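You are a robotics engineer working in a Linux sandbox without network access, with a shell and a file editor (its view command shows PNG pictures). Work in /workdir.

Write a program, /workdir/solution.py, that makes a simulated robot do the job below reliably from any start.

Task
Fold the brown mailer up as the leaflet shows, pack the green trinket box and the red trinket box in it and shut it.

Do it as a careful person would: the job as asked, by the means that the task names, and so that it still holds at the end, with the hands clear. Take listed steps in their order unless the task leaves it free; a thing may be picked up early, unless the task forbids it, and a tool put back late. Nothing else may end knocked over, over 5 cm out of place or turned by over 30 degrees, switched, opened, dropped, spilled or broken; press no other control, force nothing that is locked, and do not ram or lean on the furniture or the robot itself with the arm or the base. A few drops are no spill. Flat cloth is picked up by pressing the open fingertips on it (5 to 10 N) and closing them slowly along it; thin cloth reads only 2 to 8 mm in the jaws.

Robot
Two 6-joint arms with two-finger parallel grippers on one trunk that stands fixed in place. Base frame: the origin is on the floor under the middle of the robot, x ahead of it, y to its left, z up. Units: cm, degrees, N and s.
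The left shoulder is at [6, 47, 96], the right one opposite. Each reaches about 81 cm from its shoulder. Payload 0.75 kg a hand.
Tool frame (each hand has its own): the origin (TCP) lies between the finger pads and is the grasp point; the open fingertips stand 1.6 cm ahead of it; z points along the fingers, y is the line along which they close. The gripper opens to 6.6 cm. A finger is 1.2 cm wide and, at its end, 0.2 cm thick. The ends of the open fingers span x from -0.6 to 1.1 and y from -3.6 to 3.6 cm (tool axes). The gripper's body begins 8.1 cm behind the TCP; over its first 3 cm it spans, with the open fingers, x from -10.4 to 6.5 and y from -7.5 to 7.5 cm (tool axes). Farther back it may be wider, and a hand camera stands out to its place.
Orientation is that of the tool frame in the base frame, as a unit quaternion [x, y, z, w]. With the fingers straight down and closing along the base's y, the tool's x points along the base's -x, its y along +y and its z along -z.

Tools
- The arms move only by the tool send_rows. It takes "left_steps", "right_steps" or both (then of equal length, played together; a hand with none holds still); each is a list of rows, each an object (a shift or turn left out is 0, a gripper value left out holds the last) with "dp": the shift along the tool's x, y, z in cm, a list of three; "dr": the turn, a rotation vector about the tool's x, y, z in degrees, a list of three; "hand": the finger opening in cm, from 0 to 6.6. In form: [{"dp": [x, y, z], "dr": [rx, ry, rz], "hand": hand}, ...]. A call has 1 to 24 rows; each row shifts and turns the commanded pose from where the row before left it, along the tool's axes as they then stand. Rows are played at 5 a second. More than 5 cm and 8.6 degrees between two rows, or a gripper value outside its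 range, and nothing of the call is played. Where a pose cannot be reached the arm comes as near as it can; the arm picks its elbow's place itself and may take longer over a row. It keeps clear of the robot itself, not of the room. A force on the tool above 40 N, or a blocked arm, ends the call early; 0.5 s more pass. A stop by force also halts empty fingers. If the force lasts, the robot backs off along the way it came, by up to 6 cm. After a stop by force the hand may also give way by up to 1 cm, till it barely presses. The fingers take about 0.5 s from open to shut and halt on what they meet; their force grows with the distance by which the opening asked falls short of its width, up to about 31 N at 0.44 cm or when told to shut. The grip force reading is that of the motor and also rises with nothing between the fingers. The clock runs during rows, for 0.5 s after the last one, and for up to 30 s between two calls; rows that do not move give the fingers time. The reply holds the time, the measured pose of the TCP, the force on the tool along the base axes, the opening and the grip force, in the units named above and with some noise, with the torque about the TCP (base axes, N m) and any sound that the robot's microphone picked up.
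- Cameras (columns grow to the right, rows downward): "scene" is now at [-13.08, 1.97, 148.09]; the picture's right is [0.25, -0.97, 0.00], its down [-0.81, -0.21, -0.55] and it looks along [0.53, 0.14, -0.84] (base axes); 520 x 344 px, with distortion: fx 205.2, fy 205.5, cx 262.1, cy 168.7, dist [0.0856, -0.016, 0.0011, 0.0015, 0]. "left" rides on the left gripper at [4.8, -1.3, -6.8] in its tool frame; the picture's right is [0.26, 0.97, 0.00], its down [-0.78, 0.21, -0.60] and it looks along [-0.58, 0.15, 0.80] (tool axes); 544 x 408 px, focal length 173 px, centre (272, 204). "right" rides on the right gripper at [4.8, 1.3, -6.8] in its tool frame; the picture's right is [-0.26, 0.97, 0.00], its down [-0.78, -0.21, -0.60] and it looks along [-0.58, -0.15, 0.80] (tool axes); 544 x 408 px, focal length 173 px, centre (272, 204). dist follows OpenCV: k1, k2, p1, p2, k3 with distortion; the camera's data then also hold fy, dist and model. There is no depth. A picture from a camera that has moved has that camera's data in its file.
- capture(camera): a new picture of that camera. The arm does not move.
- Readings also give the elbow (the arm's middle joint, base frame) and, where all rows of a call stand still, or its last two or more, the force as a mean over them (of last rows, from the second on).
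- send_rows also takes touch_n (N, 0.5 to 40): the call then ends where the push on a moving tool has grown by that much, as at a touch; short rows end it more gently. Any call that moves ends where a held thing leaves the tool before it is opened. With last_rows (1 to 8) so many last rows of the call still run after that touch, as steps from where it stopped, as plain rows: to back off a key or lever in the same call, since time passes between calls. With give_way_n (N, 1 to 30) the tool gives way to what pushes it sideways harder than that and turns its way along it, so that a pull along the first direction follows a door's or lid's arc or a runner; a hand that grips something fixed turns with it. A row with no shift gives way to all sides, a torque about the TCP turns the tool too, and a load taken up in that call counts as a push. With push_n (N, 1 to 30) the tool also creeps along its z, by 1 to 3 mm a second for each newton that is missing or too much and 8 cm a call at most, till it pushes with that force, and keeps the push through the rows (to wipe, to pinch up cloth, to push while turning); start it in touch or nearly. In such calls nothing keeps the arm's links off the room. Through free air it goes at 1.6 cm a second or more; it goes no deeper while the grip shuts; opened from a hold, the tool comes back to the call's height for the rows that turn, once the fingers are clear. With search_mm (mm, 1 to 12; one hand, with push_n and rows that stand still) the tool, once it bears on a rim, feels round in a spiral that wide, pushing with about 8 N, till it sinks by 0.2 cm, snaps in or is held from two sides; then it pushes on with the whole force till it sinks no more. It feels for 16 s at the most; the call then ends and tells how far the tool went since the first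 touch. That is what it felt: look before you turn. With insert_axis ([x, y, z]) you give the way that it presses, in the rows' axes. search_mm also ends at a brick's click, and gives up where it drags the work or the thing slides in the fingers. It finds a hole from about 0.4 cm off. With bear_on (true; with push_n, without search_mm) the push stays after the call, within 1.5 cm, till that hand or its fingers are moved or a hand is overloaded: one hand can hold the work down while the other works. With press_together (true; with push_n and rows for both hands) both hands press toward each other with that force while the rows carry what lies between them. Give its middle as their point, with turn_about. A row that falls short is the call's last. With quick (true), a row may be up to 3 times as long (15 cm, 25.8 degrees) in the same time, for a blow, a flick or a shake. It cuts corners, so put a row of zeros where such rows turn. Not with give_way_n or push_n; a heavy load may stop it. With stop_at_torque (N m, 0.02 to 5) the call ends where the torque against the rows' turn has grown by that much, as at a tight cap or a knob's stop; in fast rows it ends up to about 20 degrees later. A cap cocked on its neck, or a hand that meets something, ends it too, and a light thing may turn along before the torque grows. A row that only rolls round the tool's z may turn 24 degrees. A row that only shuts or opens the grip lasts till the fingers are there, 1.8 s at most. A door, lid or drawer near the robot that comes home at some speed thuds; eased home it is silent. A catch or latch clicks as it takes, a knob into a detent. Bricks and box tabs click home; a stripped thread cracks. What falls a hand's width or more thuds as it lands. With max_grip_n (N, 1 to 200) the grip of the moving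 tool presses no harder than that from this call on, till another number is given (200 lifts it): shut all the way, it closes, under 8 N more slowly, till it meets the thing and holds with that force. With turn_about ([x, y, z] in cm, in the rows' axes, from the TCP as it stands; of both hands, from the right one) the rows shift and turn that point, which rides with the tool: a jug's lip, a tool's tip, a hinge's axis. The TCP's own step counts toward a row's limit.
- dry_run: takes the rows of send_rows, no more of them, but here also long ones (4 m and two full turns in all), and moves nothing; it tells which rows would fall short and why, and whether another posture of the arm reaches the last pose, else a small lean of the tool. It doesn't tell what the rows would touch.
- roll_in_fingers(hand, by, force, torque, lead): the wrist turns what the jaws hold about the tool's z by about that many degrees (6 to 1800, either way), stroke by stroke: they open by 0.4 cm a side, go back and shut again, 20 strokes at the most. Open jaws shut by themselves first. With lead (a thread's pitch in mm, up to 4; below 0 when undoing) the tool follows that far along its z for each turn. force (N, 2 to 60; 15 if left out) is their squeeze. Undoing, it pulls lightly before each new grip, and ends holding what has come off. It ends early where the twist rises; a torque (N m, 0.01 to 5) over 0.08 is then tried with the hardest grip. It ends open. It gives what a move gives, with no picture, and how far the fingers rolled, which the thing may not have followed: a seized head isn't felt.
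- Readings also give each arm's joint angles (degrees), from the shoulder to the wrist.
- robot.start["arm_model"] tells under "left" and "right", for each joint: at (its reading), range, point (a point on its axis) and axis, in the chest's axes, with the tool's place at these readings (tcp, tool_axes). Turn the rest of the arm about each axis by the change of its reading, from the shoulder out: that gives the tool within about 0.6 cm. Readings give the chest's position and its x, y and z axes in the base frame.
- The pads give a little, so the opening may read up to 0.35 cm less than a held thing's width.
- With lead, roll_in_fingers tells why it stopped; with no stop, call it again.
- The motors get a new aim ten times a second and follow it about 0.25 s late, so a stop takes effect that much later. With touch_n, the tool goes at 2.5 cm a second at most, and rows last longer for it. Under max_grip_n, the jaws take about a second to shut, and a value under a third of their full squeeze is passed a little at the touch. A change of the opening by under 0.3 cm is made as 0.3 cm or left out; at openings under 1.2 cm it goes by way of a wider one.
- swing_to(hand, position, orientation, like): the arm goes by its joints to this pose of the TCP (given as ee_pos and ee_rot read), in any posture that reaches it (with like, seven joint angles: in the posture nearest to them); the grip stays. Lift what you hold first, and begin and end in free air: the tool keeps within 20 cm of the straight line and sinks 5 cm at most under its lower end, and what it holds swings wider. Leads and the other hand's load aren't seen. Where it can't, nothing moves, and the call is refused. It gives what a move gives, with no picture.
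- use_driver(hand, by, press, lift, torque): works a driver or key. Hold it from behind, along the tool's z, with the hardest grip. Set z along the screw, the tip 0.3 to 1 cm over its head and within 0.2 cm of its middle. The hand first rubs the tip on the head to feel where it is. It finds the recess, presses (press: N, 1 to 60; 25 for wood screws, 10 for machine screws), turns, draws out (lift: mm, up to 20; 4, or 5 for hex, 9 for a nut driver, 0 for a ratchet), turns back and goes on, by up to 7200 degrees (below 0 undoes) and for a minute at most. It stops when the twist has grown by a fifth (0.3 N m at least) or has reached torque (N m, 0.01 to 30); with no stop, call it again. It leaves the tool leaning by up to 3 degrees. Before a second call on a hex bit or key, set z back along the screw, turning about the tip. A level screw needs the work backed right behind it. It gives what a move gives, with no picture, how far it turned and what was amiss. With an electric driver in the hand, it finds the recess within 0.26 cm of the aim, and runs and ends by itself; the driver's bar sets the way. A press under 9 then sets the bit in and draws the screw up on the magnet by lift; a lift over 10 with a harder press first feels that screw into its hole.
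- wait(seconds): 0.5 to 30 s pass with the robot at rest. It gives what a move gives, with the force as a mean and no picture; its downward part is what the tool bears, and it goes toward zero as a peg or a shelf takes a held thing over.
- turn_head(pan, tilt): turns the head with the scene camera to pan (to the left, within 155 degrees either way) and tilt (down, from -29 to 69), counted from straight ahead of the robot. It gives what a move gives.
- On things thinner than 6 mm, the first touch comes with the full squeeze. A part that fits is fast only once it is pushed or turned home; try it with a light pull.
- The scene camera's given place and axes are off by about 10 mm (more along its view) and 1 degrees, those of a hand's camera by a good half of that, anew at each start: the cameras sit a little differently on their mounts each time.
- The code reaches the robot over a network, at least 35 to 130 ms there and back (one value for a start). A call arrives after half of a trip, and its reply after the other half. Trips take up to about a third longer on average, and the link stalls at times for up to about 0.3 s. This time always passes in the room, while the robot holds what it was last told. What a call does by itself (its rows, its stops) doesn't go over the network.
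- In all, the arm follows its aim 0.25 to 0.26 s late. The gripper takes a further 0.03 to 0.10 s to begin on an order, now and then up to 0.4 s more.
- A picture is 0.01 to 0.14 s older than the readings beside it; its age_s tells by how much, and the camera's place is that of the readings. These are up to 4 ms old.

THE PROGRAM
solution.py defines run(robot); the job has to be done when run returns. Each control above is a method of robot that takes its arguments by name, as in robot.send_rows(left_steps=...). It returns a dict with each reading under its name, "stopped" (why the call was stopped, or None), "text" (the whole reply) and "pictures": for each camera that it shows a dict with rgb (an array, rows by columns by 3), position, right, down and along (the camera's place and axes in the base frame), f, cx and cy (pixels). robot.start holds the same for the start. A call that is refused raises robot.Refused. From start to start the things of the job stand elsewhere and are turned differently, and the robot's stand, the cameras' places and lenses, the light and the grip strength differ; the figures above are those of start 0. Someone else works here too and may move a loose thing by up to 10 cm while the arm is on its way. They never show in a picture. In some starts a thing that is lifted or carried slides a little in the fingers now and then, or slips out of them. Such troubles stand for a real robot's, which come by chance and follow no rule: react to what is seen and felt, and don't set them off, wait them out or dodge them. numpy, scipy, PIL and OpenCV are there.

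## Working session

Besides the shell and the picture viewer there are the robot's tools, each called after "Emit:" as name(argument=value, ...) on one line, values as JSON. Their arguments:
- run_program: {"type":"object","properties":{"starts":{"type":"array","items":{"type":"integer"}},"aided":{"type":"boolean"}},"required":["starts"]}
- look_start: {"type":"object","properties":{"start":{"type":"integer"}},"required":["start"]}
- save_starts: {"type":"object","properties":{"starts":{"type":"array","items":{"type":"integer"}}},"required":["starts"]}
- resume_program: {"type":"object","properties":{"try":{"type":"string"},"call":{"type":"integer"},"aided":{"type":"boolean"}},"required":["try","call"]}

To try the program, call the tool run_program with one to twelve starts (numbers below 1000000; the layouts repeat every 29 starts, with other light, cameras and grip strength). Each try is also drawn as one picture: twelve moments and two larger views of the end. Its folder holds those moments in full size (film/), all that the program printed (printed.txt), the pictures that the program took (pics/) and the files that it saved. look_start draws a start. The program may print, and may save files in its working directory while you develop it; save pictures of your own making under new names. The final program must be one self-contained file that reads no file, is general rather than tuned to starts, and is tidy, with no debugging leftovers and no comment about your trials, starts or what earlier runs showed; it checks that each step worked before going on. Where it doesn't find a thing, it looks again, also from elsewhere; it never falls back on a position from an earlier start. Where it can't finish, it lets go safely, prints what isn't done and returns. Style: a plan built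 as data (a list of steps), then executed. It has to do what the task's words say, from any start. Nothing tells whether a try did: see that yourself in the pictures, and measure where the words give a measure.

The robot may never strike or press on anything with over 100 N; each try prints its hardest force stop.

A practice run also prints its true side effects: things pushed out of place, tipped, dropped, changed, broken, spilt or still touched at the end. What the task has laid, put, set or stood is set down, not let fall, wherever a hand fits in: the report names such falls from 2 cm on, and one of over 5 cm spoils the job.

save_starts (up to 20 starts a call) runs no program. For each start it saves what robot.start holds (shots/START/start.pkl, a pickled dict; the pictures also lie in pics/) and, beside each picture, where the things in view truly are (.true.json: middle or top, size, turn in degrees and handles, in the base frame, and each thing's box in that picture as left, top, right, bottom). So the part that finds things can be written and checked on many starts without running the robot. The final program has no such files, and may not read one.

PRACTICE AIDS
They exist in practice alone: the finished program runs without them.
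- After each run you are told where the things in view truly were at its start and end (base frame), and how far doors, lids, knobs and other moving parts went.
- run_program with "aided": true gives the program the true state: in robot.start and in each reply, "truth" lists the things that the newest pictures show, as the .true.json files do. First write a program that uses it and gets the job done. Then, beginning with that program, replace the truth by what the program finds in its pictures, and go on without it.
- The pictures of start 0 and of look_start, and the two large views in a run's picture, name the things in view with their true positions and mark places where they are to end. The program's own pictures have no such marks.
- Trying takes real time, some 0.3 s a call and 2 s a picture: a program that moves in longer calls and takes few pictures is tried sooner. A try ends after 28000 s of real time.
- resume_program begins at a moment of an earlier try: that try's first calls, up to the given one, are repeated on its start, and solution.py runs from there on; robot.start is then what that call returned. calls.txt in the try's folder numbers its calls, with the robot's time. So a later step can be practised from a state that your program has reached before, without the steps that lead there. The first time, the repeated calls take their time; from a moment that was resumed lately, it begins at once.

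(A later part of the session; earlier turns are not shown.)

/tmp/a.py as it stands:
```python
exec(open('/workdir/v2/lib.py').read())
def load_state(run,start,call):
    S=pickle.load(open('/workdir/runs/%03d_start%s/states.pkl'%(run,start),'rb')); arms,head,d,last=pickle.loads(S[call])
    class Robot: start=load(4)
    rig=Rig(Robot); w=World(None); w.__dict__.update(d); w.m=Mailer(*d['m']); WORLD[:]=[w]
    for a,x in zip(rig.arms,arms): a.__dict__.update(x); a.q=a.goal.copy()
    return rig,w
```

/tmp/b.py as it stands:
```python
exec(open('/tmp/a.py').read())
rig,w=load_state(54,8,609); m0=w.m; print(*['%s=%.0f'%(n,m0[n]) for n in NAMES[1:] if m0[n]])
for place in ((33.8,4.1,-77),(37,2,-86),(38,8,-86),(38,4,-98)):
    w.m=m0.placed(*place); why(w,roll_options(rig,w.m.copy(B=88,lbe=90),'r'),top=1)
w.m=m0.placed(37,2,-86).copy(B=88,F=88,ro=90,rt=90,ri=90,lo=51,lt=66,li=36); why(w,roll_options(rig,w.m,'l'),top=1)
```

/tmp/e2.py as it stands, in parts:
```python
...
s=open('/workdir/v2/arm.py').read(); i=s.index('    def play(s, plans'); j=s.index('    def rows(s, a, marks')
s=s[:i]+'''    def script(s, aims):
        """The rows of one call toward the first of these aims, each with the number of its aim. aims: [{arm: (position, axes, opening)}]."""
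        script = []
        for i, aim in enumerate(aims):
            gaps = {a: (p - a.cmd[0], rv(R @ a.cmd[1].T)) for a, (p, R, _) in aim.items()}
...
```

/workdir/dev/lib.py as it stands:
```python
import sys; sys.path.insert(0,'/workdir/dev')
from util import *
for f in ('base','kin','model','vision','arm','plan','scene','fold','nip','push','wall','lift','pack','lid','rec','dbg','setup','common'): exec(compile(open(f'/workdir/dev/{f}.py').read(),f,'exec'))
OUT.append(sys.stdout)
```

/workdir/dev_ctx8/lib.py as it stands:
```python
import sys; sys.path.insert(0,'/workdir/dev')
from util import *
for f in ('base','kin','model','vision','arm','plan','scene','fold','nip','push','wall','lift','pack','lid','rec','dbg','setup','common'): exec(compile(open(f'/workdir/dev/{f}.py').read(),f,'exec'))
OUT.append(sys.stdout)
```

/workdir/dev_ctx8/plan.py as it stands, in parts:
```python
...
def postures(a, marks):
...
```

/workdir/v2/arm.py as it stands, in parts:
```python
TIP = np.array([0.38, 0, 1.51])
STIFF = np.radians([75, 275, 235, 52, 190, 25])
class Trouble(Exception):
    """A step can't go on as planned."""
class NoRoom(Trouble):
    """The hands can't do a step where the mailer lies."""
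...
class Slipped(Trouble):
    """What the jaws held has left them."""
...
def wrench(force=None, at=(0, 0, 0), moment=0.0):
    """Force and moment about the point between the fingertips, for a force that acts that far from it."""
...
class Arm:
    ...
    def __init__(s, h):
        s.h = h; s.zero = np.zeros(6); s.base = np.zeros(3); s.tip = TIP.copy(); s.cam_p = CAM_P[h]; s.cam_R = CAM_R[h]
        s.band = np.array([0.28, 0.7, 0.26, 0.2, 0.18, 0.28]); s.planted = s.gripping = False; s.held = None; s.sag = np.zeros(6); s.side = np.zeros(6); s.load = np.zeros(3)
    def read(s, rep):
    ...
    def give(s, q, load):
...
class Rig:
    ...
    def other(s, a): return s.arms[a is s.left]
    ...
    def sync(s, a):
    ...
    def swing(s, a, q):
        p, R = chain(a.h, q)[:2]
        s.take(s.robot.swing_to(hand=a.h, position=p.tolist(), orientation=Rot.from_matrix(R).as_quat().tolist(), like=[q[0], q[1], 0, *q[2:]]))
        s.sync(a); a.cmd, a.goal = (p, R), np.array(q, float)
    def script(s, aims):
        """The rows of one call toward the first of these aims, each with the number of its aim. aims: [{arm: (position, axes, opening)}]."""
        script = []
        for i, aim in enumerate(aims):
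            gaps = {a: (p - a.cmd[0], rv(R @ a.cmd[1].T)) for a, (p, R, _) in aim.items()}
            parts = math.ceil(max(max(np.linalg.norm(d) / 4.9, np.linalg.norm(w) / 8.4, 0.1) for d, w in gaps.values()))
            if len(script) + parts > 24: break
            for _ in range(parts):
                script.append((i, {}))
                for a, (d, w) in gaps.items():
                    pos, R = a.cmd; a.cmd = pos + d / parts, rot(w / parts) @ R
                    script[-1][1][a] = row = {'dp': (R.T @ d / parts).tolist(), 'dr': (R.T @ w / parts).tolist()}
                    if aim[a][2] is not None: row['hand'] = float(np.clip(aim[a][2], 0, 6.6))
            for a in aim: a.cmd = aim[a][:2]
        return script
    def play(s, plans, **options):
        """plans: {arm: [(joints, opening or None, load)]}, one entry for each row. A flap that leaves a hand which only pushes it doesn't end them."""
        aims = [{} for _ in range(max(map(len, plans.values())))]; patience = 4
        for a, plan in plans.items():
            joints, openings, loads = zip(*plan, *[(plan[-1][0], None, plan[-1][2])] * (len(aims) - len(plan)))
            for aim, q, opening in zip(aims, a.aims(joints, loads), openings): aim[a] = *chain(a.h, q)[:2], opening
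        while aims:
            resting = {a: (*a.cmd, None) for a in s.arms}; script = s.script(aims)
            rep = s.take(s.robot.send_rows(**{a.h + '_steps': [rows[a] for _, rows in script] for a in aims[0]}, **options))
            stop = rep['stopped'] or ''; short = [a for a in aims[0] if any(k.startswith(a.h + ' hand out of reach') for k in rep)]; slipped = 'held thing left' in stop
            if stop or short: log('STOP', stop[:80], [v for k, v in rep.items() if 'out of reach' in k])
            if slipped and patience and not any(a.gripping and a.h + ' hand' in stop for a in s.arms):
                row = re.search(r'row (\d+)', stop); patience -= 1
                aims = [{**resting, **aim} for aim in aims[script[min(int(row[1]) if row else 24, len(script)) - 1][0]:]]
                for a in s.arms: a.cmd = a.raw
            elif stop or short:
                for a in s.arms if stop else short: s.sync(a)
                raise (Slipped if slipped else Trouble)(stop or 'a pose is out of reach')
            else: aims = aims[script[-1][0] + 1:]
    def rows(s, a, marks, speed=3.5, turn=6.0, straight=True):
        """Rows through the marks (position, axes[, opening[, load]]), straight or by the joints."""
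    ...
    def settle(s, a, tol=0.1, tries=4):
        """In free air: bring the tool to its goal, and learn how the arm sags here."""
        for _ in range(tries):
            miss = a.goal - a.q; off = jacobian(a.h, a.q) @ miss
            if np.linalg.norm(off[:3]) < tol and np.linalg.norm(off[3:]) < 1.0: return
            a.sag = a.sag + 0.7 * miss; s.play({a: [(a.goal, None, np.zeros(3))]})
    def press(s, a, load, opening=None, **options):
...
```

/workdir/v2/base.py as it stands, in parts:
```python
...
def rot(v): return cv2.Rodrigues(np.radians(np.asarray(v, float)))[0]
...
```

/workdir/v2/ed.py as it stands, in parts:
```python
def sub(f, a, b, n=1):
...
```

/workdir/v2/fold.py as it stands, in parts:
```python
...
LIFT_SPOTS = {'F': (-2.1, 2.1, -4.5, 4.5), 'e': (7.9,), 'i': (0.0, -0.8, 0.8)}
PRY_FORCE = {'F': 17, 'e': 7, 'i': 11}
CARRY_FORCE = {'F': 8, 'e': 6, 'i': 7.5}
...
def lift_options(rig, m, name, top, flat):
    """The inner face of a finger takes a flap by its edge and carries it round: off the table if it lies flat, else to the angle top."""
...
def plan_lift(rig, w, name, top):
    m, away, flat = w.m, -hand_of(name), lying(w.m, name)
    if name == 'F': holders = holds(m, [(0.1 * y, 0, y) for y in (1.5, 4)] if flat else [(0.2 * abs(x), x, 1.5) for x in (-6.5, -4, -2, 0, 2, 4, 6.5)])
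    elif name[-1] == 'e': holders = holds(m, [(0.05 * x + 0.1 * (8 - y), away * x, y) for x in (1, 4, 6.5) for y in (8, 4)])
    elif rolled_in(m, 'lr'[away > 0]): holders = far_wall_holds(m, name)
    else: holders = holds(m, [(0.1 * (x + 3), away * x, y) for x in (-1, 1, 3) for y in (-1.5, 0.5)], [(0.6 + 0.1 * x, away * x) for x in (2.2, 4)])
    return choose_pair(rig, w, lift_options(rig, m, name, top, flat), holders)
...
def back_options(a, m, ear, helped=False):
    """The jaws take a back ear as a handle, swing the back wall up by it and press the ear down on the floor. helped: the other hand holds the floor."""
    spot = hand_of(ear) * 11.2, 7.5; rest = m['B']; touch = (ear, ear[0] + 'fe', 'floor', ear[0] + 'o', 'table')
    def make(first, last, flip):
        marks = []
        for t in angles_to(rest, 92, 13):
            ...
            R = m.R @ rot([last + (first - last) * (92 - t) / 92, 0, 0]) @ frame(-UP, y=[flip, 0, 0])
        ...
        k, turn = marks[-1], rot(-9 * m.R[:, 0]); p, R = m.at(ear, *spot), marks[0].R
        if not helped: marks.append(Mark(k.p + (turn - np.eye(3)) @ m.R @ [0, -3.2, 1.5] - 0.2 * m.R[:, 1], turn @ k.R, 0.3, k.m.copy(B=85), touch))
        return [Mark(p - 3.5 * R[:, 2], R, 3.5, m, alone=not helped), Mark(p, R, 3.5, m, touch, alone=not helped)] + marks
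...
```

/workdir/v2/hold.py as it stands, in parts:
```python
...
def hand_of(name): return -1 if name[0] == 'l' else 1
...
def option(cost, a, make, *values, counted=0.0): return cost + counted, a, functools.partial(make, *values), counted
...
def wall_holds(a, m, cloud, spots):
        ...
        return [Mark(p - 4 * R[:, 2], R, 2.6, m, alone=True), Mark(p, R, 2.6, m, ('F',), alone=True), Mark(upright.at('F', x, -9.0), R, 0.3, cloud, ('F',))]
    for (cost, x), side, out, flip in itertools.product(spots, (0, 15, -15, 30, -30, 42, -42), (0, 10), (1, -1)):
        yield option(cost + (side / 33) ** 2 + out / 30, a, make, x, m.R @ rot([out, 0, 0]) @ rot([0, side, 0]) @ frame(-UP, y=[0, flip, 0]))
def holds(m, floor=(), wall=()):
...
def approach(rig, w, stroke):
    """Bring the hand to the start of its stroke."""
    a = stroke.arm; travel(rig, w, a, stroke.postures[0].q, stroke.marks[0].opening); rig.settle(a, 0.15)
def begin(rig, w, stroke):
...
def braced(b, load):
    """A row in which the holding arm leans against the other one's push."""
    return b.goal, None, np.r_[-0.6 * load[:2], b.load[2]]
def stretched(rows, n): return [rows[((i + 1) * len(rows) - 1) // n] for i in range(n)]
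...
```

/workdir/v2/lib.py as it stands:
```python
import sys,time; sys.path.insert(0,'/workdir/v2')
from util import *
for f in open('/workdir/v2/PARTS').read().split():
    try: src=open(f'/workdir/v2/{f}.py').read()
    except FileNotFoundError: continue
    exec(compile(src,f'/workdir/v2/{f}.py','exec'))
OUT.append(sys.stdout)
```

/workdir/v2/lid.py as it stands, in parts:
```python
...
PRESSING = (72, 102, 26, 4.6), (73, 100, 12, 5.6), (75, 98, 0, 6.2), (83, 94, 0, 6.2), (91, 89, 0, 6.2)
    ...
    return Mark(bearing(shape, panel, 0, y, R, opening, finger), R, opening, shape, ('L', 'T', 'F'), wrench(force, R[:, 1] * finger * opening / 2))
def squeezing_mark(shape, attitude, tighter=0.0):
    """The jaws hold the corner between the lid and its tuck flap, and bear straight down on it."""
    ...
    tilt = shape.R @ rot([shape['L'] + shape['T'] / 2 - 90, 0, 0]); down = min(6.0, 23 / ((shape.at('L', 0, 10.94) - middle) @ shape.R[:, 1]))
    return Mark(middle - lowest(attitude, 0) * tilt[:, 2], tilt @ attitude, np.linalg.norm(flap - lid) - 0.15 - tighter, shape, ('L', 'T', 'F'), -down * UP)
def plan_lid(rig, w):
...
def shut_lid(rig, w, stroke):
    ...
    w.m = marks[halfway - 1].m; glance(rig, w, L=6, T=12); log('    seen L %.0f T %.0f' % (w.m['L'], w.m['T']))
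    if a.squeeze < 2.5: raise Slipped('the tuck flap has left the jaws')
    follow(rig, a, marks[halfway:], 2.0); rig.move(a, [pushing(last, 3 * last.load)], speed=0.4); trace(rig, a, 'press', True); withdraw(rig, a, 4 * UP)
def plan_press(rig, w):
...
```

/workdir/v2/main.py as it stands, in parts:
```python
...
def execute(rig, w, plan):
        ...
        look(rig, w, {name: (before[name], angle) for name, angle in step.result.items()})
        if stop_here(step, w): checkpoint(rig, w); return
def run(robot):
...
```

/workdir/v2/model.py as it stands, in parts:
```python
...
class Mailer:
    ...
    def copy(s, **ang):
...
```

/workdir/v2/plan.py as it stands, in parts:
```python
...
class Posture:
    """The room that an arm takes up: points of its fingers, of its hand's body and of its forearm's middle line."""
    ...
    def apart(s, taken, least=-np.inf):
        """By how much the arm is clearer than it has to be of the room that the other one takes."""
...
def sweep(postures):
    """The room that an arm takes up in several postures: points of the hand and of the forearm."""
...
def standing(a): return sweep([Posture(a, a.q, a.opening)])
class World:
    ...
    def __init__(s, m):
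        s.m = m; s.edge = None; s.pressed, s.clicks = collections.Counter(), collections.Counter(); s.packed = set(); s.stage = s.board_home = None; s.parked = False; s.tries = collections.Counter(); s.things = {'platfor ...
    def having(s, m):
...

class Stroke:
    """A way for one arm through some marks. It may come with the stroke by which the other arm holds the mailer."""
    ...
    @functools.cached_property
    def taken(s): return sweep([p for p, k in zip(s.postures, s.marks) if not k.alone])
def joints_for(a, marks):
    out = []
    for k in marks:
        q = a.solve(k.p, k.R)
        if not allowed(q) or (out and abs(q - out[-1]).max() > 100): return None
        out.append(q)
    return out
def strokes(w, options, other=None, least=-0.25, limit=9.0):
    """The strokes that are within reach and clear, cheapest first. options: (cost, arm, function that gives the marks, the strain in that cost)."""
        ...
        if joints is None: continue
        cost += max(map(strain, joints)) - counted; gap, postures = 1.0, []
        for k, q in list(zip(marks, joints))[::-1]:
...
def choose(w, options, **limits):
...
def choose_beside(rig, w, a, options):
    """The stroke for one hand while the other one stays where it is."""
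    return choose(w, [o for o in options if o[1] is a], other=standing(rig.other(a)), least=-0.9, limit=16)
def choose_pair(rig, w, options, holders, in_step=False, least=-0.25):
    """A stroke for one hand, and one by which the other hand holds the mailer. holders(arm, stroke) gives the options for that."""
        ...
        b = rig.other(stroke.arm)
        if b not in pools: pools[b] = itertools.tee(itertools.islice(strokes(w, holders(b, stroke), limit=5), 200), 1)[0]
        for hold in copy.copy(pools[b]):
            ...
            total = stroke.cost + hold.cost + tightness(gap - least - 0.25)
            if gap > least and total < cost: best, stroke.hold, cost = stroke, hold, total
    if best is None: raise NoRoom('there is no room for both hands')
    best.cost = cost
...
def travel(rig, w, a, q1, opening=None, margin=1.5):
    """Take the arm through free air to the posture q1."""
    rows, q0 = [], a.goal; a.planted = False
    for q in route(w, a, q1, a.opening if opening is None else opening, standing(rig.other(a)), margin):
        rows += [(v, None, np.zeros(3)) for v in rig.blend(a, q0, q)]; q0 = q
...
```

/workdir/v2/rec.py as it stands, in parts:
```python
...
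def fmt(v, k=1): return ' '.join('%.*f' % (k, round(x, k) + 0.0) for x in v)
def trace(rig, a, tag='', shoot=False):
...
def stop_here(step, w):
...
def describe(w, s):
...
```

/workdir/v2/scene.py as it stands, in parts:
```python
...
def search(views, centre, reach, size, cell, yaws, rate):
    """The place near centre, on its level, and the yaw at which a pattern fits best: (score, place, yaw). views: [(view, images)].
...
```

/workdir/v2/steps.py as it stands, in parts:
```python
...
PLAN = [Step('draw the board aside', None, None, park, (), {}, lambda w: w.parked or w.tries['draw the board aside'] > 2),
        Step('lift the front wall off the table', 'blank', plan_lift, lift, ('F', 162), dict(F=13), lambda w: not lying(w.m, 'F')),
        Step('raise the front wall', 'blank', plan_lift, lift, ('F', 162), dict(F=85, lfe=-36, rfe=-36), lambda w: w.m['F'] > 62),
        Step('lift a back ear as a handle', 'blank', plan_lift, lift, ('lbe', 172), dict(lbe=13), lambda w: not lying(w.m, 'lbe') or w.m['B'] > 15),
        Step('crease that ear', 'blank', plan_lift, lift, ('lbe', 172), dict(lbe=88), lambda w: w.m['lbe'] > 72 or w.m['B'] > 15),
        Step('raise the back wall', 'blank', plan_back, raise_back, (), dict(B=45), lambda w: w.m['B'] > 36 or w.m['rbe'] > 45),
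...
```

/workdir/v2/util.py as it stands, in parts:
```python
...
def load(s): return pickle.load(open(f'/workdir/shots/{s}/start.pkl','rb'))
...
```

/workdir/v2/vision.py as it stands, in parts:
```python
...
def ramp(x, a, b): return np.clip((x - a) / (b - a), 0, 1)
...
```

```bash
cd /workdir; cat v2/ed.py; cat > /tmp/e62.py <<'E'
exec(open('/workdir/v2/ed.py').read())
# shorts
sub('arm.py', "s.planted = s.gripping = False;", "s.planted = s.gripping = s.unsure = False;")
sub('arm.py', "STIFF = np.radians([75, 275, 235, 52, 190, 25])", "STIFF = np.radians([75, 275, 235, 52, 190, 25])\nMOST_SAG = np.array([1.0, 2.7, 2.1, 1.3, 1.5, 1.7])")
sub('arm.py', "a.sag = a.sag + 0.7 * miss;", "a.sag = np.clip(a.sag + 0.7 * miss, -MOST_SAG, MOST_SAG);")
sub('arm.py', """        s.sync(a); a.cmd, a.goal = (p, R), np.array(q, float)
""", """        s.sync(a); a.cmd, a.goal, a.unsure = (p, R), np.array(q, float), False
    def make_sure(s, a):
        \"\"\"After a row that fell short the commanded pose is known only roughly; a small swing sets it anew.\"\"\"
        if a.unsure:
            with contextlib.suppress(s.robot.Refused): s.swing(a, a.q + a.sag - [0, 0.5, 0, 0, 0, 0]); a.goal = a.q.copy()
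""")
sub('arm.py', '"""The rows of one call toward the first of these aims, each with the number of its aim. aims', '"""The rows of one call toward the first of these aims, each with the number of its aim and the poses that it commands. aims')
sub('arm.py', "script.append((i, {}))", "script.append((i, {}, {}))")
sub('arm.py', "pos, R = a.cmd; a.cmd = pos + d / parts, rot(w / parts) @ R", "pos, R = a.cmd; a.cmd = script[-1][2][a] = pos + d / parts, rot(w / parts) @ R")
sub('arm.py', "[rows[a] for _, rows in script]", "[rows[a] for _, rows, _ in script]")
sub('arm.py', """stop = rep['stopped'] or ''; short = [a for a in aims[0] if any(k.startswith(a.h + ' hand out of reach') for k in rep)]; slipped = 'held thing left' in stop""",
 """stop = rep['stopped'] or ''; short = ' '.join(text for name, text in rep.items() if 'out of reach' in name); slipped = 'held thing left' in stop
            row = re.search(r'row (\\d+)', stop or short); reached, _, poses = script[min(int(row[1]) if row else 24, len(script)) - 1]""")
sub('arm.py', """                row = re.search(r'row (\\d+)', stop); patience -= 1
                aims = [{**resting, **aim} for aim in aims[script[min(int(row[1]) if row else 24, len(script)) - 1][0]:]]
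                for a in s.arms: a.cmd = a.raw
            elif stop or short:
                for a in s.arms if stop else short: s.sync(a)
                raise (Slipped if slipped else Trouble)(stop or 'a pose is out of reach')
            else: aims = aims[script[-1][0] + 1:]""", """                aims = [{**resting, **aim} for aim in aims[reached:]]; patience -= 1
                for a in s.arms: a.cmd = a.raw
            elif stop:
                for a in s.arms: s.sync(a)
                raise (Slipped if slipped else Trouble)(stop)
            elif short:
                for a, pose in poses.items(): s.sync(a); a.cmd, a.unsure = pose, True
                raise Trouble('a pose is out of reach')
            else: aims = aims[reached + 1:]""")
sub('plan.py', "    rows, q0 = [], a.goal; a.planted = False\n", "    rig.make_sure(a); rows, q0 = [], a.goal; a.planted = False\n")
# commanded clearance, variation
sub('plan.py', """    def taken(s): return sweep([p for p, k in zip(s.postures, s.marks) if not k.alone])
""", """    def taken(s): return sweep([p for p, k in zip(s.postures, s.marks) if not k.alone])
    @functools.cached_property
    def aimed(s): return sweep([commanded(s.arm, p, k.load) for p, k in zip(s.postures, s.marks) if not k.alone])
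    def leeway(s, b, posture):
        \"\"\"By how much the arms' commands are clear of each other while this one pushes and the other one, in that posture, leans against it.\"\"\"
        push = max((k.load[:2] for k in s.marks), key=np.linalg.norm)
        return commanded(b, posture, np.r_[-BRACE * push, -22]).apart(s.aimed) + 0.8
""")
sub('plan.py', "class Stroke:", """BRACE = 0.55
def commanded(a, posture, load): return Posture(a, posture.q + a.give(posture.q, wrench(load)), posture.opening)
class Stroke:""")
sub('hold.py', "np.r_[-0.6 * load[:2], b.load[2]]", "np.r_[-BRACE * load[:2], b.load[2]]")
sub('plan.py', """    return choose(w, [o for o in options if o[1] is a], other=standing(rig.other(a)), least=-0.9, limit=16)
""", """    b = rig.other(a); holder = Posture(b, b.q, b.opening)
    found = itertools.islice(strokes(w, [o for o in options if o[1] is a], sweep([holder]), least=-0.9, limit=16), 5); best = None
    for stroke in found:
        if best and stroke.cost > best.cost: break
        stroke.cost += 3 * max(0, -stroke.leeway(b, holder))
        if not best or stroke.cost < best.cost: best = stroke
    if best is None: raise NoRoom('there is no room for the hand')
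    return best
""")
sub('plan.py', """            if gap > least and total < cost: best, stroke.hold, cost = stroke, hold, total
""", """            if gap > least and total < cost and not in_step: total += 3 * max(0, -stroke.leeway(b, hold.postures[-1]))
            if gap > least and total < cost: best, stroke.hold, cost = stroke, hold, total
""")
sub('plan.py', "        cost += max(map(strain, joints)) - counted;", "        cost += max(map(strain, joints)) - counted + 0.35 * sum(h == a.h and np.trace(R.T @ marks[-1].R) > 2.995 for h, R in w.failed);")
sub('plan.py', "s.tries = collections.Counter();", "s.tries = collections.Counter(); s.tried, s.failed = [], [];")
sub('hold.py', "    a = stroke.arm; travel(rig, w, a, stroke.postures[0].q, stroke.marks[0].opening); rig.settle(a, 0.15)", "    a = stroke.arm; w.tried.append((a.h, stroke.marks[-1].R)); travel(rig, w, a, stroke.postures[0].q, stroke.marks[0].opening); rig.settle(a, 0.15)")
sub('main.py', "        if stop_here(step, w)", "        w.failed, w.tried = [] if step.done(w) else w.failed + w.tried, []\n        if stop_here(step, w)")
# holds
sub('hold.py', "(0, 15, -15, 30, -30, 42, -42), (0, 10), (1, -1)):\n        yield option(cost + (side / 33) ** 2 + out / 30,", "(0, 15, -15, 30, -30, 42, -42), (-2, 3), (1, -1)):\n        yield option(cost + (side / 33) ** 2 + (out + 2) / 10,")
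sub('fold.py', "spot = hand_of(ear) * 11.2, 7.5;", "spot = hand_of(ear) * 11.0, 7.5 if helped else 8.5;")
sub('fold.py', "[0, -3.2, 1.5]", "[0, -3.0, 2.55]")
sub('fold.py', "PRY_FORCE = {'F': 17,", "PRY_FORCE = {'F': 14.5,")
sub('fold.py', "holds(m, [(0.1 * y, 0, y) for y in (1.5, 4)] if flat else", "holds(m, [(0.1 * y + 0.2 * abs(x), x, y) for x in (0, -2, 2) for y in (1.5, 2.5)] if flat else")
# lid
sub('lid.py', """    if a.squeeze < 2.5: raise Slipped('the tuck flap has left the jaws')
""", """    if w.m['T'] < 90 and a.squeeze < 1.5: raise Slipped('the tuck flap has left the jaws')
    for k in marks[halfway:-len(PRESSING)]: k.opening -= 0.9 * ramp(w.m['T'], 110, 92)
""")
sub('lid.py', "def squeezing_mark(shape, attitude, tighter=0.0):", "def squeezing_mark(shape, attitude):")
sub('lid.py', " - 0.15 - tighter,", " - 0.15,")
E
python3 /tmp/e62.py; grep -n "def ramp" v2/*.py; grep -n "in_step" v2/*.py | cut -c1-160; cat v2/t_chain.py; cat v2/shift.py
```

```text
def sub(f, a, b, n=1):
    p='/workdir/v2/'+f+'.py'; s=open(p).read()
    assert s.count(a)>=1, ('missing', f, a[:60])
    assert n==0 or s.count(a)==n, ('count', s.count(a), f, a[:60])
    open(p,'w').write(s.replace(a,b))
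def func(f, name, text):
    """replace a top-level def"""
    import re
    p='/workdir/v2/'+f+'.py'; L=open(p).read().split('\n'); i=[k for k,l in enumerate(L) if l.startswith('def %s('%name) or l.startswith('class %s'%name+':') or l.startswith('class %s('%name)]; assert len(i)==1,(name,i); i=i[0]; j=i+1
    while j<len(L) and (L[j].startswith(' ') or L[j]=='' and j+1<len(L) and L[j+1].startswith(' ')): j+=1
    L[i:j]=text.strip('\n').split('\n') if text.strip() else []; open(p,'w').write('\n'.join(L))
v2/vision.py:8:def ramp(x, a, b): return np.clip((x - a) / (b - a), 0, 1)
v2/plan.py:124:def choose_pair(rig, w, options, holders, in_step=False, least=-0.25):
v2/plan.py:135:                if gap > least and not k.alone: gap = min(gap, posture.apart(sweep([stroke.postures[-1 - i]]) if in_step else stroke.taken, least
v2/shift.py:26:    stroke = choose_pair(rig, w, drag_options(rig.right, path), lambda a, stroke: drag_options(a, path), in_step=True); describe(w, stroke); pair
import sys; A=sys.argv[1:]; sys.argv=sys.argv[:1]
exec(open('/workdir/v2/t_track.py').read())
for run in A:
    for i,k in enumerate(looks(run)):
        if k['kind']!='look': continue
        w,V=entry(run,k); w.m=levelled(w.m); t0=time.time(); ok=track(w,V,k['doubt']); m=w.m; b=Mailer(*k['best'])
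        print(k['call'],'%.1fs'%(time.time()-t0),ok,fmt(np.r_[(m.pos-b.pos)[:2],m.yaw-b.yaw]),[int(v.support) for v in V],'mis',[int(mismatch(m,[v])) for v in V],*['%s %.0f/%.0f'%(n,m[n],b[n]) for n in NAMES if abs(m[n]-b[n])>3 or n in k['doubt']])

def clearance(w, m):
    """How far the mailer is from the other things, and its floor from hanging over the table's edge."""
    X = cloud_of(m)[0]; point, normal = w.edge; floor = rectangle(m.pos, m.yaw, 8.3, 5.6)
    gaps = [box_gap((X - centre) @ axes, half).min() for name, (centre, axes, half) in w.things.items() if name != 'platform' and name not in w.packed]
    return min(((floor - point) @ normal).min() + 1.5, *gaps)
def slide_path(w, goal):
    """Places from the mailer's own to the goal (x, y, yaw) that are clear of other things, or None."""
    m = w.m; start = np.r_[m.pos[:2], m.yaw]; first = clearance(w, m)
    for bulge in sorted(itertools.product((0, -3, 3, -6), (0, -3, 3, 6), (0, -15, 15)), key=lambda b: np.linalg.norm(b * np.array([1, 1, 0.25]))):
        length = np.linalg.norm((abs(goal - start) + 2 * np.abs(bulge)) * [1, 1, 0.25]); steps = np.linspace(0, 1, math.ceil(length / 2.2) + 1)
        path = [m.placed(*(start + (goal - start) * t + 4 * t * (1 - t) * np.array(bulge))) for t in steps]
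        if all(clearance(w, place) > min(0.9, first - 0.3 + t * length / 8) for place, t in zip(path[1:], steps[1:])): return path
    return None

DRAG_SPOTS = {'left': ((-5, 0), (-5, 8.3), (-11, 0), (0, 15), (-5, -8.3), (-5, 18)), 'right': ((6, -3), (11, 0), (10.5, -8.2), (16.5, -2), (5, -8.5), (6, 8.3))}
def drag_options(a, path):
    def make(spot, R, share):
        marks = [Mark(place.at('floor', *spot, THICK / 2 - lowest(R, 0)), R, 0, place, (*NAMES, 'table')) for place in path]
        return [Mark(marks[0].p + 3 * UP, R, 0, path[0])] + marks
    for spot, (lean, R) in itertools.product(DRAG_SPOTS[a.h], attitudes((0, 14, 28, 40), 90)):
        effort = max(reach_cost(a, place.at('floor', *spot), R) for place in (path[0], path[-1]))
        if effort < 3: yield option((lean / 35) ** 2 + 0.05 * max(0, 12 - math.hypot(*spot)), a, make, spot, R, 0, counted=effort)
def drag(rig, w, path):
    """A fingertip of each hand presses on the flat blank and slides it."""
    stroke = choose_pair(rig, w, drag_options(rig.right, path), lambda a, stroke: drag_options(a, path), in_step=True); describe(w, stroke); pair = stroke, stroke.hold; force, level = 8.0, {}
    for own in pair:
        a, k = own.arm, own.marks[1]; (begin if own is stroke else approach)(rig, w, own)
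        rig.move(a, [(k.p + 0.7 * UP, k.R)], speed=1.0); rig.move(a, [(k.p, k.R, None, -5 * UP)], speed=0.4); bear_down(rig, a, force); level[a] = a.pose()[0][2] + 0.05
    for i in range(2, len(stroke.marks)):
        plans = {}
        for own in pair:
            a, k = own.arm, own.marks[i]; a.planted = False; step = k.p - own.marks[i - 1].p
            plans[a] = rig.rows(a, [(np.r_[k.p[:2], min(a.pose()[0][2], level[a])], k.R, None, force * (0.5 * step / max(np.linalg.norm(step), 0.5) - UP))], 0.7)
        n = max(map(len, plans.values())); rig.play({a: stretched(rows, n) for a, rows in plans.items()}); trace(rig, rig.left, 'drag'); trace(rig, rig.right, 'drag', True)
    for own in pair: withdraw(rig, own.arm, 4 * UP)
def carry(rig, w, path):
    """One hand takes the mailer by its front wall and slides it."""
    def make(x, side, flip):
        marks = [Mark(place.at('F', x, -9.0), place.axes('F') @ rot([0, 0, side]) @ frame([0, 1, 0], y=[0, 0, flip]), 3.0, place, ('F',)) for place in path]
        first, last = marks[0], marks[-1]
        return [Mark(first.p - 4.5 * first.R[:, 2], first.R, 3.0, path[0]), *marks, Mark(last.p - 4.5 * last.R[:, 2], last.R, 3.0, path[-1])]
    spots = (-2.4, 2.4) if any(rolled_in(w.m, side) for side in 'lr') else (-2.4, 2.4, -5, 5)
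    stroke = choose(w, [option(abs(x) / 10 + (side / 30) ** 2, a, make, x, side, flip) for a, x, side, flip in itertools.product(rig.arms, spots, (0, 20, -20, 35, -35), (1, -1))])
    a, marks = stroke.arm, stroke.marks; describe(w, stroke); begin(rig, w, stroke); take(rig, a, marks[1]); trace(rig, a, 'grip')
    rig.move(a, [(k.p + 0.15 * UP, k.R) for k in marks[2:-1]], speed=1.2, turn=3); rig.move(a, [(marks[-2].p, marks[-2].R)]); rig.settle(a, 0.2, 2); trace(rig, a, 'carried', True); release(rig, a, 3.0, 5)
def slide(rig, w, path):
    """Slide the mailer along the path, as far as the hands get in one go."""
    for part in (path, path[:len(path) // 2 + 1], path[:3]):
        with contextlib.suppress(NoRoom):
            (carry if w.m['F'] > 55 else drag)(rig, w, part); w.m = part[-1]; return
    raise Trouble('the mailer cannot be slid')

HOMES = {'blank': (40, 10, -75), 'walls': (36.5, 2, -86), 'box': (37, 2, -86)}
PLACES = np.array(list(itertools.product(np.arange(28.5, 45, 1.5), np.arange(-2.5, 23, 1.5), np.arange(-104, -34, 6))))
def remoteness(place, other): return np.linalg.norm((np.asarray(place) - other) * [1.2, 1, 0.2], axis=-1)
def shapes_before(m, steps):
    """The mailer's shape as each of the steps will find it."""
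    return list(itertools.accumulate(steps[:-1], lambda shape, step: shape.copy(**step.result), initial=m))
def hardship(rig, w, steps, m):
    """How hard the steps are with the mailer lying so: the worst cost, and much more for each one from the first that can't be done."""
    worst = 0.0
    for i, (step, shape) in enumerate(zip(steps, shapes_before(m, steps))):
        try: worst = max(worst, step.plan(rig, w.having(shape), *step.subject).cost) if step.plan else worst
        except NoRoom: return worst + 20 * (len(steps) - i)
    return worst
def better_place(rig, w, steps):
    """The way to a place where the hands can do these steps, or None if the mailer may as well stay."""
    lowest_shape = w.m.copy(B=17) if 17 < w.m['B'] < 60 else w.m; here = np.r_[w.m.pos[:2], w.m.yaw]
    best, path, tried = hardship(rig, w, steps, w.m) - 0.5 + 10 * (clearance(w, lowest_shape) < 0.3), None, [here]; log('  here %.1f' % best)
    for place in PLACES[np.argsort(remoteness(PLACES, HOMES[steps[0].stage]) + 0.1 * remoteness(PLACES, here))]:
        if best < 4.2 + 0.35 * len(tried) or len(tried) > 12: break
        if remoteness(tried, place).min() < 2.2 or clearance(w, lowest_shape.placed(*place)) < 1.2: continue
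        way = slide_path(w, place); tried.append(place); cost = hardship(rig, w, steps, way[-1]) if way else np.inf; log('  place', fmt(place), '%.1f' % cost)
        if cost < best: best, path = cost, way
    return pathTraceback (most recent call last):
  File "/tmp/e62.py", line 3, in <module>
    sub('arm.py', "s.planted = s.gripping = False;", "s.planted = s.gripping = s.unsure = False;")
    ~~~^^^^^^^^^^^^^^^^^^^^^^^^^^^^^^^^^^^^^^^^^^^^^^^^^^^^^^^^^^^^^^^^^^^^^^^^^^^^^^^^^^^^^^^^^^^
  File "<string>", line 2, in sub
FileNotFoundError: [Errno 2] No such file or directory: '/workdir/v2/arm.py.py'
```

```bash
cd /workdir; sed -i "s/sub('\([a-z]*\)\.py'/sub('\1'/" /tmp/e62.py; python3 /tmp/e62.py && python3 b.py && (cd /tmp && python3 /workdir/undef.py); cat > /tmp/chain.py <<'E'
exec(open('/tmp/a.py').read())
import sys
for st in sys.argv[2:]:
    S=pickle.load(open('/workdir/runs/%s_start%s/states.pkl'%(sys.argv[1],st),'rb')); txt=open('/workdir/runs/%s_start%s/out.txt'%(sys.argv[1],st)).read().split('## ')[1:]; seen=set(); out=[]
    for sec in txt:
        what,c=sec.split('\n')[0].rsplit(' ',1); step=[s for s in PLAN if s.what==what][0]
        if what in seen or not step.plan or 'place ' in sec or int(c) not in S: continue
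        seen.add(what); rig,w=load_state(int(sys.argv[1]),st,int(c)); t0=time.time(); old=re.search(r'cost (\S+)',sec)
        try:
            s=step.plan(rig,w,*step.subject); out.append('%s %s>%.1f%s(%.0fs)'%(''.join(x[0] for x in what.split()),old and old[1],s.cost,'/%.1f'%s.leeway(s.hold.arm,s.hold.postures[-1]) if s.hold else '',time.time()-t0))
        except NoRoom: out.append(what+' NOROOM')
    print(st,' '.join(out))
E
python3 /tmp/chain.py 061 8 2 & python3 /tmp/chain.py 061 14 3; wait
```

```text
unused ['PLATFORM', 'run', 'sys', 'unpack_view', 'overlay', 'why']
14 ltfwott 2.9>5.0/1.1(2s) rtfw 3.4>3.4/0.9(2s) labeaah 3.9>3.9/7.1(0s) cte 3.2>3.2/4.7(0s) rtbw 1.9>2.0/8.1(1s) ftrbei 2.9>2.9/2.3(3s) ftrfei 2.2>2.2/1.7(4s) ftlfei 2.4>2.9/1.3(4s) ltrsfott 0.4>0.4/1.9(0s) rtrow 1.4>1.4/3.1(2s) rtriwote 2.0>2.0/1.2(1s) ptrwh 0.6>0.6(0s) ltlsfott 0.3>0.3/5.0(0s) rtlow 0.8>0.8/2.8(0s) rtliwote 1.3>1.3/1.8(1s) ptlwh 0.9>0.9(0s) ftllw 2.6>2.6/2.3(5s) ftrlw 1.9>1.9/2.2(3s) fttf 0.0>0.0(0s) ttli 0.2>0.2(0s)
3 ltfwott 2.9>4.6/0.9(2s) rtfw 3.0>3.0/0.3(3s) labeaah 3.7>3.7/8.1(0s) cte 3.0>3.0/3.8(0s) rtbw 1.9>1.9/8.1(1s) ftrbei 4.3>4.3/2.7(2s) ftrfei 3.2>3.0/0.2(3s) ftlfei 3.1>3.5/2.2(3s) ltrsfott 0.4>0.4/1.5(0s) rtrow 3.0>3.0/1.4(1s) rtriwote 2.0>2.1/1.0(1s) ptrwh 0.9>0.9(0s) ltlsfott 0.4>0.4/1.6(0s) rtlow 1.2>1.2/3.1(0s) rtliwote 1.3>1.3/4.0(1s)
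8 ltfwott 2.9>5.2/0.3(2s) rtfw 2.8>2.8/3.1(2s) labeaah 3.9>3.9/2.8(0s) cte 3.3>3.3/4.7(0s) rtbw 2.2>2.2/8.1(1s) ftrbei 3.0>3.0/2.7(2s) ftrfei 3.0>3.1/1.2(5s) ftlfei 3.3>3.5/1.1(5s) ltrsfott 0.4>0.4/1.6(0s) rtrow 1.7>1.8/2.1(2s) rtriwote 5.4>5.2/1.4(1s) ptrwh 0.7>0.7(0s) ltlsfott 0.4>0.4/1.8(0s) rtlow 1.1>1.1/3.0(0s) rtliwote 1.2>1.2/3.2(1s) ptlwh 0.9>0.9(0s) ftllw 2.1>2.2/2.2(4s) ftrlw 2.0>2.0/0.7(4s) fttf 0.0>0.0(0s) ttli 0.3>0.3(0s)
2 ltfwott 2.9>4.9/0.2(2s) rtfw 2.9>2.9/0.5(3s) labeaah 3.2>3.2/4.4(0s) cte 2.7>2.7/2.0(0s) rtbw 2.4>2.4/3.4(1s) ftrbei 3.6>3.6/1.8(3s) ftrfei 2.0>2.4/1.3(3s) ftlfei 2.7>3.1/1.2(3s) ltrsfott 0.4>0.4/1.9(0s) rtrow 1.4>1.8/2.9(2s) rtriwote 2.0>2.0/1.2(1s)
```

```bash
cd /workdir; cat > /tmp/p1.py <<'E'
exec(open('/tmp/a.py').read())
log=print
for st,c in ((14,97),(3,102),(8,104),(2,100),(1,101),(26,106)):
    rig,w=load_state(61,st,c); s=plan_lift(rig,w,'F',162); describe(w,s); print('   ',fmt(np.r_[w.m.pos[:2],w.m.yaw]),'hold cost %.1f gap %.1f'%(s.hold.cost,s.hold.gap),'leeway %.1f'%s.leeway(s.hold.arm,s.hold.postures[-1]),'apart %.1f'%s.hold.postures[-1].apart(s.taken),fmt(s.postures[-1].q,0),'|',fmt(s.hold.postures[-1].q,0), 'x',fmt(s.hold.marks[-1].R[:,0]@w.m.R))
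E
python3 /tmp/p1.py
```

```text
  plan left cost 5.0 gap 0.45 z[0.0 0.2 -1.0] x[-1.0 0.0 0.0] hold [2.0 1.5 0.5] z[-0.7 0.0 -0.7]
    40.2 10.1 -76.6 hold cost 2.9 gap 1.0 leeway 1.1 apart 1.1 59 32 97 -12 49 -16 | 46 66 47 47 51 53 x -0.5 -0.7 0.5
  plan left cost 4.6 gap 0.45 z[0.0 0.2 -1.0] x[-1.0 0.0 0.0] hold [2.0 1.5 0.5] z[-0.7 0.0 -0.7]
    39.4 8.4 -74.5 hold cost 2.5 gap 1.0 leeway 0.9 apart 1.1 63 34 93 -15 49 -3 | 45 64 54 47 51 45 x -0.5 -0.7 0.5
  plan right cost 5.2 gap 0.42 z[-0.2 0.2 -1.0] x[-1.0 0.0 0.2] hold [0.0 2.5 0.3] z[0.2 -0.1 -1.0]
    40.6 9.9 -71.5 hold cost 0.4 gap 1.0 leeway 0.3 apart 0.4 61 49 65 0 55 130 | 38 44 83 20 49 48 x 0.0 -1.0 0.1
  plan right cost 4.9 gap 0.42 z[-0.2 0.2 -1.0] x[-1.0 0.0 0.2] hold [0.0 2.5 0.3] z[0.2 -0.1 -1.0]
    37.3 8.0 -72.1 hold cost 0.4 gap 1.0 leeway 0.2 apart 0.5 65 43 77 0 45 137 | 42 42 86 19 46 49 x 0.0 -1.0 0.1
  plan right cost 6.8 gap 0.43 z[-0.2 0.2 -1.0] x[-1.0 0.0 0.2] hold [0.0 1.5 0.4] z[0.2 -0.1 -1.0]
    39.6 13.1 -78.6 hold cost 0.3 gap 1.0 leeway -0.3 apart 0.2 65 56 50 -1 60 147 | 38 40 91 17 47 128 x 1.0 0.0 0.2
  plan right cost 6.7 gap 0.44 z[-0.1 0.2 -1.0] x[-1.0 0.0 0.1] hold [0.0 2.5 0.3] z[0.1 -0.2 -1.0]
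    40.9 10.1 -72.2 hold cost 0.4 gap 1.0 leeway -0.2 apart -0.1 61 52 57 -2 62 138 | 39 48 74 18 56 137 x 1.0 0.0 0.1
```

```bash
cd /workdir; sed -i 's/\.apart(s.aimed) + 0.8/.apart(s.aimed) + 1.7/' v2/plan.py; python3 b.py; python3 /tmp/p1.py
```

```text
  plan left cost 5.0 gap 0.45 z[0.0 0.2 -1.0] x[-1.0 0.0 0.0] hold [2.0 1.5 0.5] z[-0.7 0.0 -0.7]
    40.2 10.1 -76.6 hold cost 2.9 gap 1.0 leeway 2.0 apart 1.1 59 32 97 -12 49 -16 | 46 66 47 47 51 53 x -0.5 -0.7 0.5
  plan left cost 4.6 gap 0.45 z[0.0 0.2 -1.0] x[-1.0 0.0 0.0] hold [2.0 1.5 0.5] z[-0.7 0.0 -0.7]
    39.4 8.4 -74.5 hold cost 2.5 gap 1.0 leeway 1.8 apart 1.1 63 34 93 -15 49 -3 | 45 64 54 47 51 45 x -0.5 -0.7 0.5
  plan right cost 5.2 gap 0.42 z[0.1 0.2 -1.0] x[1.0 0.0 0.1] hold [0.0 2.5 0.3] z[0.0 -0.2 -1.0]
    40.6 9.9 -71.5 hold cost 0.4 gap 1.0 leeway -0.2 apart 0.4 66 61 40 -11 79 -44 | 38 54 63 16 72 9 x -0.7 -0.7 0.2
  plan right cost 4.9 gap 0.42 z[-0.2 0.2 -1.0] x[-1.0 0.0 0.2] hold [0.0 2.5 0.3] z[0.2 -0.1 -1.0]
    37.3 8.0 -72.1 hold cost 0.4 gap 1.0 leeway 1.1 apart 0.5 65 43 77 0 45 137 | 42 42 86 19 46 49 x 0.0 -1.0 0.1
  plan right cost 5.7 gap 0.43 z[-0.2 0.2 -1.0] x[-1.0 0.0 0.2] hold [0.0 2.5 0.4] z[0.2 -0.1 -1.0]
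    39.6 13.1 -78.6 hold cost 0.4 gap 1.0 leeway 0.5 apart 0.3 65 56 50 -1 60 147 | 37 41 89 17 48 128 x 1.0 0.0 0.2
  plan right cost 5.8 gap 0.42 z[0.1 0.2 -1.0] x[1.0 0.0 0.1] hold [0.0 2.5 0.3] z[0.0 -0.2 -1.0]
    40.9 10.1 -72.2 hold cost 0.4 gap 1.0 leeway -0.4 apart 0.4 64 62 38 -9 79 -39 | 40 54 61 14 69 7 x -0.7 -0.7 0.2
```

```bash
cd /workdir; grep -h -A3 "front wall off" runs/056_start{10,12,19,7}/out.txt | grep "plan\|place" | head -8 | cut -c1-200; cat > /tmp/p2.py <<'E'
exec(open('/tmp/a.py').read())
rig,w=load_state(61,14,97); m=w.m
H=holds(m, [(0.1 * y + 0.2 * abs(x), x, y) for x in (0, -2, 2) for y in (1.5, 2.5)])
for s in itertools.islice(strokes(w,lift_options(rig,m,'F',162,True)),8):
    print(s.arm.h,'%.1f gap %.2f'%(s.cost,s.gap),fmt(s.marks[-1].R[:,2]@m.R),fmt(s.marks[-1].R[:,0]@m.R),fmt((s.marks[1].p-m.pos)@m.R),fmt(s.postures[-1].q,0)); b=rig.other(s.arm); n=0
    for h in itertools.islice(strokes(w,H(b,s),limit=5),400):
        g=h.postures[-1].apart(s.taken); n+=1
        if g>0.2 and n>0: print('     ',n,'%.1f apart %.1f lee %.1f'%(h.cost,g,s.leeway(b,h.postures[-1])),fmt((h.marks[-1].p-m.pos)@m.R),fmt(h.marks[-1].R[:,2]@m.R),fmt(h.marks[-1].R[:,0]@m.R)); k=locals().get('k',0)+1
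        if locals().get('k',0)>=5: break
    k=0
E
python3 /tmp/p2.py
```

```text
  place 40.5 9.5 -74.0 3.6
  plan right cost 0.1 gap 1.00 z[0.0 0.0 -1.0] x[-0.8 -0.6 0.0] hold [23.5 20.1 0.2] z[0.0 0.0 -1.0]
  plan right cost 2.7 gap 0.45 z[0.0 0.2 -1.0] x[-1.0 0.0 0.0] hold [0.0 1.5 0.5] z[0.4 -0.2 -0.9]
  plan right cost 2.7 gap 0.45 z[0.0 0.2 -1.0] x[-1.0 0.0 0.0] hold [0.0 1.5 0.5] z[0.4 -0.2 -0.9]
  place 40.5 9.5 -74.0 3.6
  plan right cost 0.2 gap 1.00 z[-0.1 0.2 -1.0] x[-0.4 0.9 0.2] hold [14.6 14.8 0.2] z[0.0 0.0 -1.0]
  plan right cost 2.7 gap 0.46 z[0.0 0.2 -1.0] x[-1.0 0.0 0.0] hold [0.0 1.5 0.5] z[0.4 -0.2 -0.9]
  plan right cost 2.7 gap 0.46 z[0.0 0.2 -1.0] x[-1.0 0.0 0.0] hold [0.0 1.5 0.5] z[0.4 -0.2 -0.9]
left 2.1 gap 0.45 0.0 0.2 -1.0 -1.0 0.0 0.0 -2.1 -8.5 0.5 59 32 97 -12 49 -16
      74 3.0 apart 0.6 lee 1.7 2.0 1.5 0.5 -0.7 0.0 -0.7 -0.5 0.7 0.5
      79 2.9 apart 1.1 lee 2.0 2.0 1.5 0.5 -0.7 0.0 -0.7 -0.5 -0.7 0.5
      81 3.0 apart 0.6 lee 1.7 2.0 1.5 0.5 -0.7 0.0 -0.7 0.5 -0.7 -0.5
      82 3.1 apart 1.1 lee 0.9 2.0 1.5 0.3 -0.7 0.0 -0.7 0.0 -1.0 0.0
      85 3.7 apart 1.1 lee 1.6 2.0 2.5 0.5 -0.7 0.0 -0.7 -0.5 0.7 0.5
left 2.3 gap 0.45 0.0 0.2 -1.0 -1.0 0.0 0.0 2.1 -8.5 0.5 60 38 85 -11 55 -16
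right 2.3 gap 0.45 0.0 0.2 -1.0 -1.0 0.0 0.0 2.1 -8.5 0.5 66 57 49 -8 68 145
      269 0.7 apart 0.7 lee 0.4 -2.0 1.5 0.4 0.2 -0.1 -1.0 1.0 0.0 0.2
left 2.3 gap 0.04 0.0 0.1 -1.0 -1.0 0.0 0.0 -2.1 -8.5 0.3 57 32 96 -6 50 -22
      79 2.9 apart 0.7 lee 1.8 2.0 1.5 0.5 -0.7 0.0 -0.7 -0.5 -0.7 0.5
      81 3.0 apart 0.2 lee 0.9 2.0 1.5 0.5 -0.7 0.0 -0.7 0.5 -0.7 -0.5
      82 3.1 apart 0.8 lee 1.0 2.0 1.5 0.3 -0.7 0.0 -0.7 0.0 -1.0 0.0
      85 3.7 apart 0.6 lee 1.3 2.0 2.5 0.5 -0.7 0.0 -0.7 -0.5 0.7 0.5
right 2.3 gap 0.45 0.0 0.2 -1.0 1.0 0.0 0.0 2.1 -8.5 0.5 66 58 45 -7 70 -35
left 2.5 gap 0.04 0.0 0.1 -1.0 -1.0 0.0 0.0 2.1 -8.5 0.3 58 39 84 -6 56 -21
left 2.5 gap 0.45 0.0 0.2 -1.0 1.0 0.0 0.0 -2.1 -8.5 0.5 58 31 99 -12 48 164
      74 3.0 apart 0.6 lee 1.6 2.0 1.5 0.5 -0.7 0.0 -0.7 -0.5 0.7 0.5
      79 2.9 apart 1.6 lee 2.0 2.0 1.5 0.5 -0.7 0.0 -0.7 -0.5 -0.7 0.5
      81 3.0 apart 0.6 lee 1.3 2.0 1.5 0.5 -0.7 0.0 -0.7 0.5 -0.7 -0.5
      82 3.1 apart 1.4 lee 1.4 2.0 1.5 0.3 -0.7 0.0 -0.7 0.0 -1.0 0.0
      85 3.7 apart 1.3 lee 2.0 2.0 2.5 0.5 -0.7 0.0 -0.7 -0.5 0.7 0.5
left 2.6 gap 0.41 -0.1 0.2 -1.0 -1.0 0.0 0.1 -2.0 -8.5 0.5 59 35 92 -12 56 -16
      79 2.9 apart 0.5 lee 1.6 2.0 1.5 0.5 -0.7 0.0 -0.7 -0.5 -0.7 0.5
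      82 3.1 apart 0.7 lee 0.6 2.0 1.5 0.3 -0.7 0.0 -0.7 0.0 -1.0 0.0
      85 3.7 apart 0.4 lee 1.2 2.0 2.5 0.5 -0.7 0.0 -0.7 -0.5 0.7 0.5
      106 5.0 apart 0.2 lee 1.4 2.0 1.5 0.5 -0.7 0.0 -0.7 -0.7 0.0 0.7
```

```bash
cd /workdir; cat > /tmp/e.py <<'E'
exec(open('/workdir/v2/ed.py').read())
sub('fold', "[(0.1 * y + 0.2 * abs(x), x, y) for x in (0, -2, 2) for y in (1.5, 2.5)] if flat", "[(0.1 * y, 0, y) for y in (1.5, 2.5)] if flat")
sub('plan', "limit=5), 200)", "limit=5), 400)")
sub('plan', ".apart(s.aimed) + 1.7", ".apart(s.aimed) + 1.3")
E
python3 /tmp/e.py; python3 b.py; python3 /tmp/p1.py
```

```text
  plan right cost 3.3 gap 0.45 z[0.0 0.2 -1.0] x[-1.0 0.0 0.0] hold [0.0 1.5 0.5] z[0.4 -0.2 -0.9]
    40.2 10.1 -76.6 hold cost 0.8 gap 1.0 leeway 1.2 apart 0.8 66 57 49 -8 68 145 | 34 43 90 40 46 103 x 0.9 0.1 0.4
  plan right cost 3.3 gap 0.45 z[0.0 0.2 -1.0] x[-1.0 0.0 0.0] hold [0.0 1.5 0.5] z[0.4 -0.2 -0.9]
    39.4 8.4 -74.5 hold cost 0.8 gap 1.0 leeway 1.0 apart 0.8 65 52 60 -10 63 141 | 39 43 90 36 40 117 x 0.9 0.1 0.4
  plan right cost 3.3 gap 0.44 z[0.0 0.2 -1.0] x[-1.0 0.0 0.0] hold [0.0 1.5 0.5] z[0.4 -0.2 -0.9]
    40.6 9.9 -71.5 hold cost 0.8 gap 1.0 leeway 1.0 apart 0.8 64 55 53 -8 69 135 | 34 42 93 44 42 114 x 0.9 0.1 0.4
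  plan right cost 3.2 gap 0.45 z[0.0 0.2 -1.0] x[-1.0 0.0 0.0] hold [0.0 1.5 0.4] z[0.0 -0.5 -0.9]
    37.3 8.0 -72.1 hold cost 0.8 gap 1.0 leeway 0.4 apart 0.8 67 48 66 -9 58 143 | 39 58 59 26 81 49 x 0.0 -0.9 0.5
  plan right cost 3.9 gap 0.45 z[-0.1 0.2 -1.0] x[-1.0 0.0 0.1] hold [0.0 1.5 0.4] z[0.0 -0.5 -0.9]
    39.6 13.1 -78.6 hold cost 0.8 gap 1.0 leeway 0.5 apart 0.8 66 61 41 -4 70 148 | 35 58 59 18 85 42 x 0.0 -0.9 0.5
  plan right cost 3.3 gap 0.45 z[0.0 0.2 -1.0] x[-1.0 0.0 0.0] hold [0.0 1.5 0.5] z[0.4 -0.2 -0.9]
    40.9 10.1 -72.2 hold cost 0.8 gap 1.0 leeway 1.0 apart 0.8 63 56 50 -5 69 140 | 35 42 91 42 39 112 x 0.9 0.1 0.4
```

```bash
cd /workdir
python3 b.py; cd /tmp && python3 /workdir/undef.py
```

```text
unused ['PLATFORM', 'run', 'sys', 'unpack_view', 'overlay', 'why']
```

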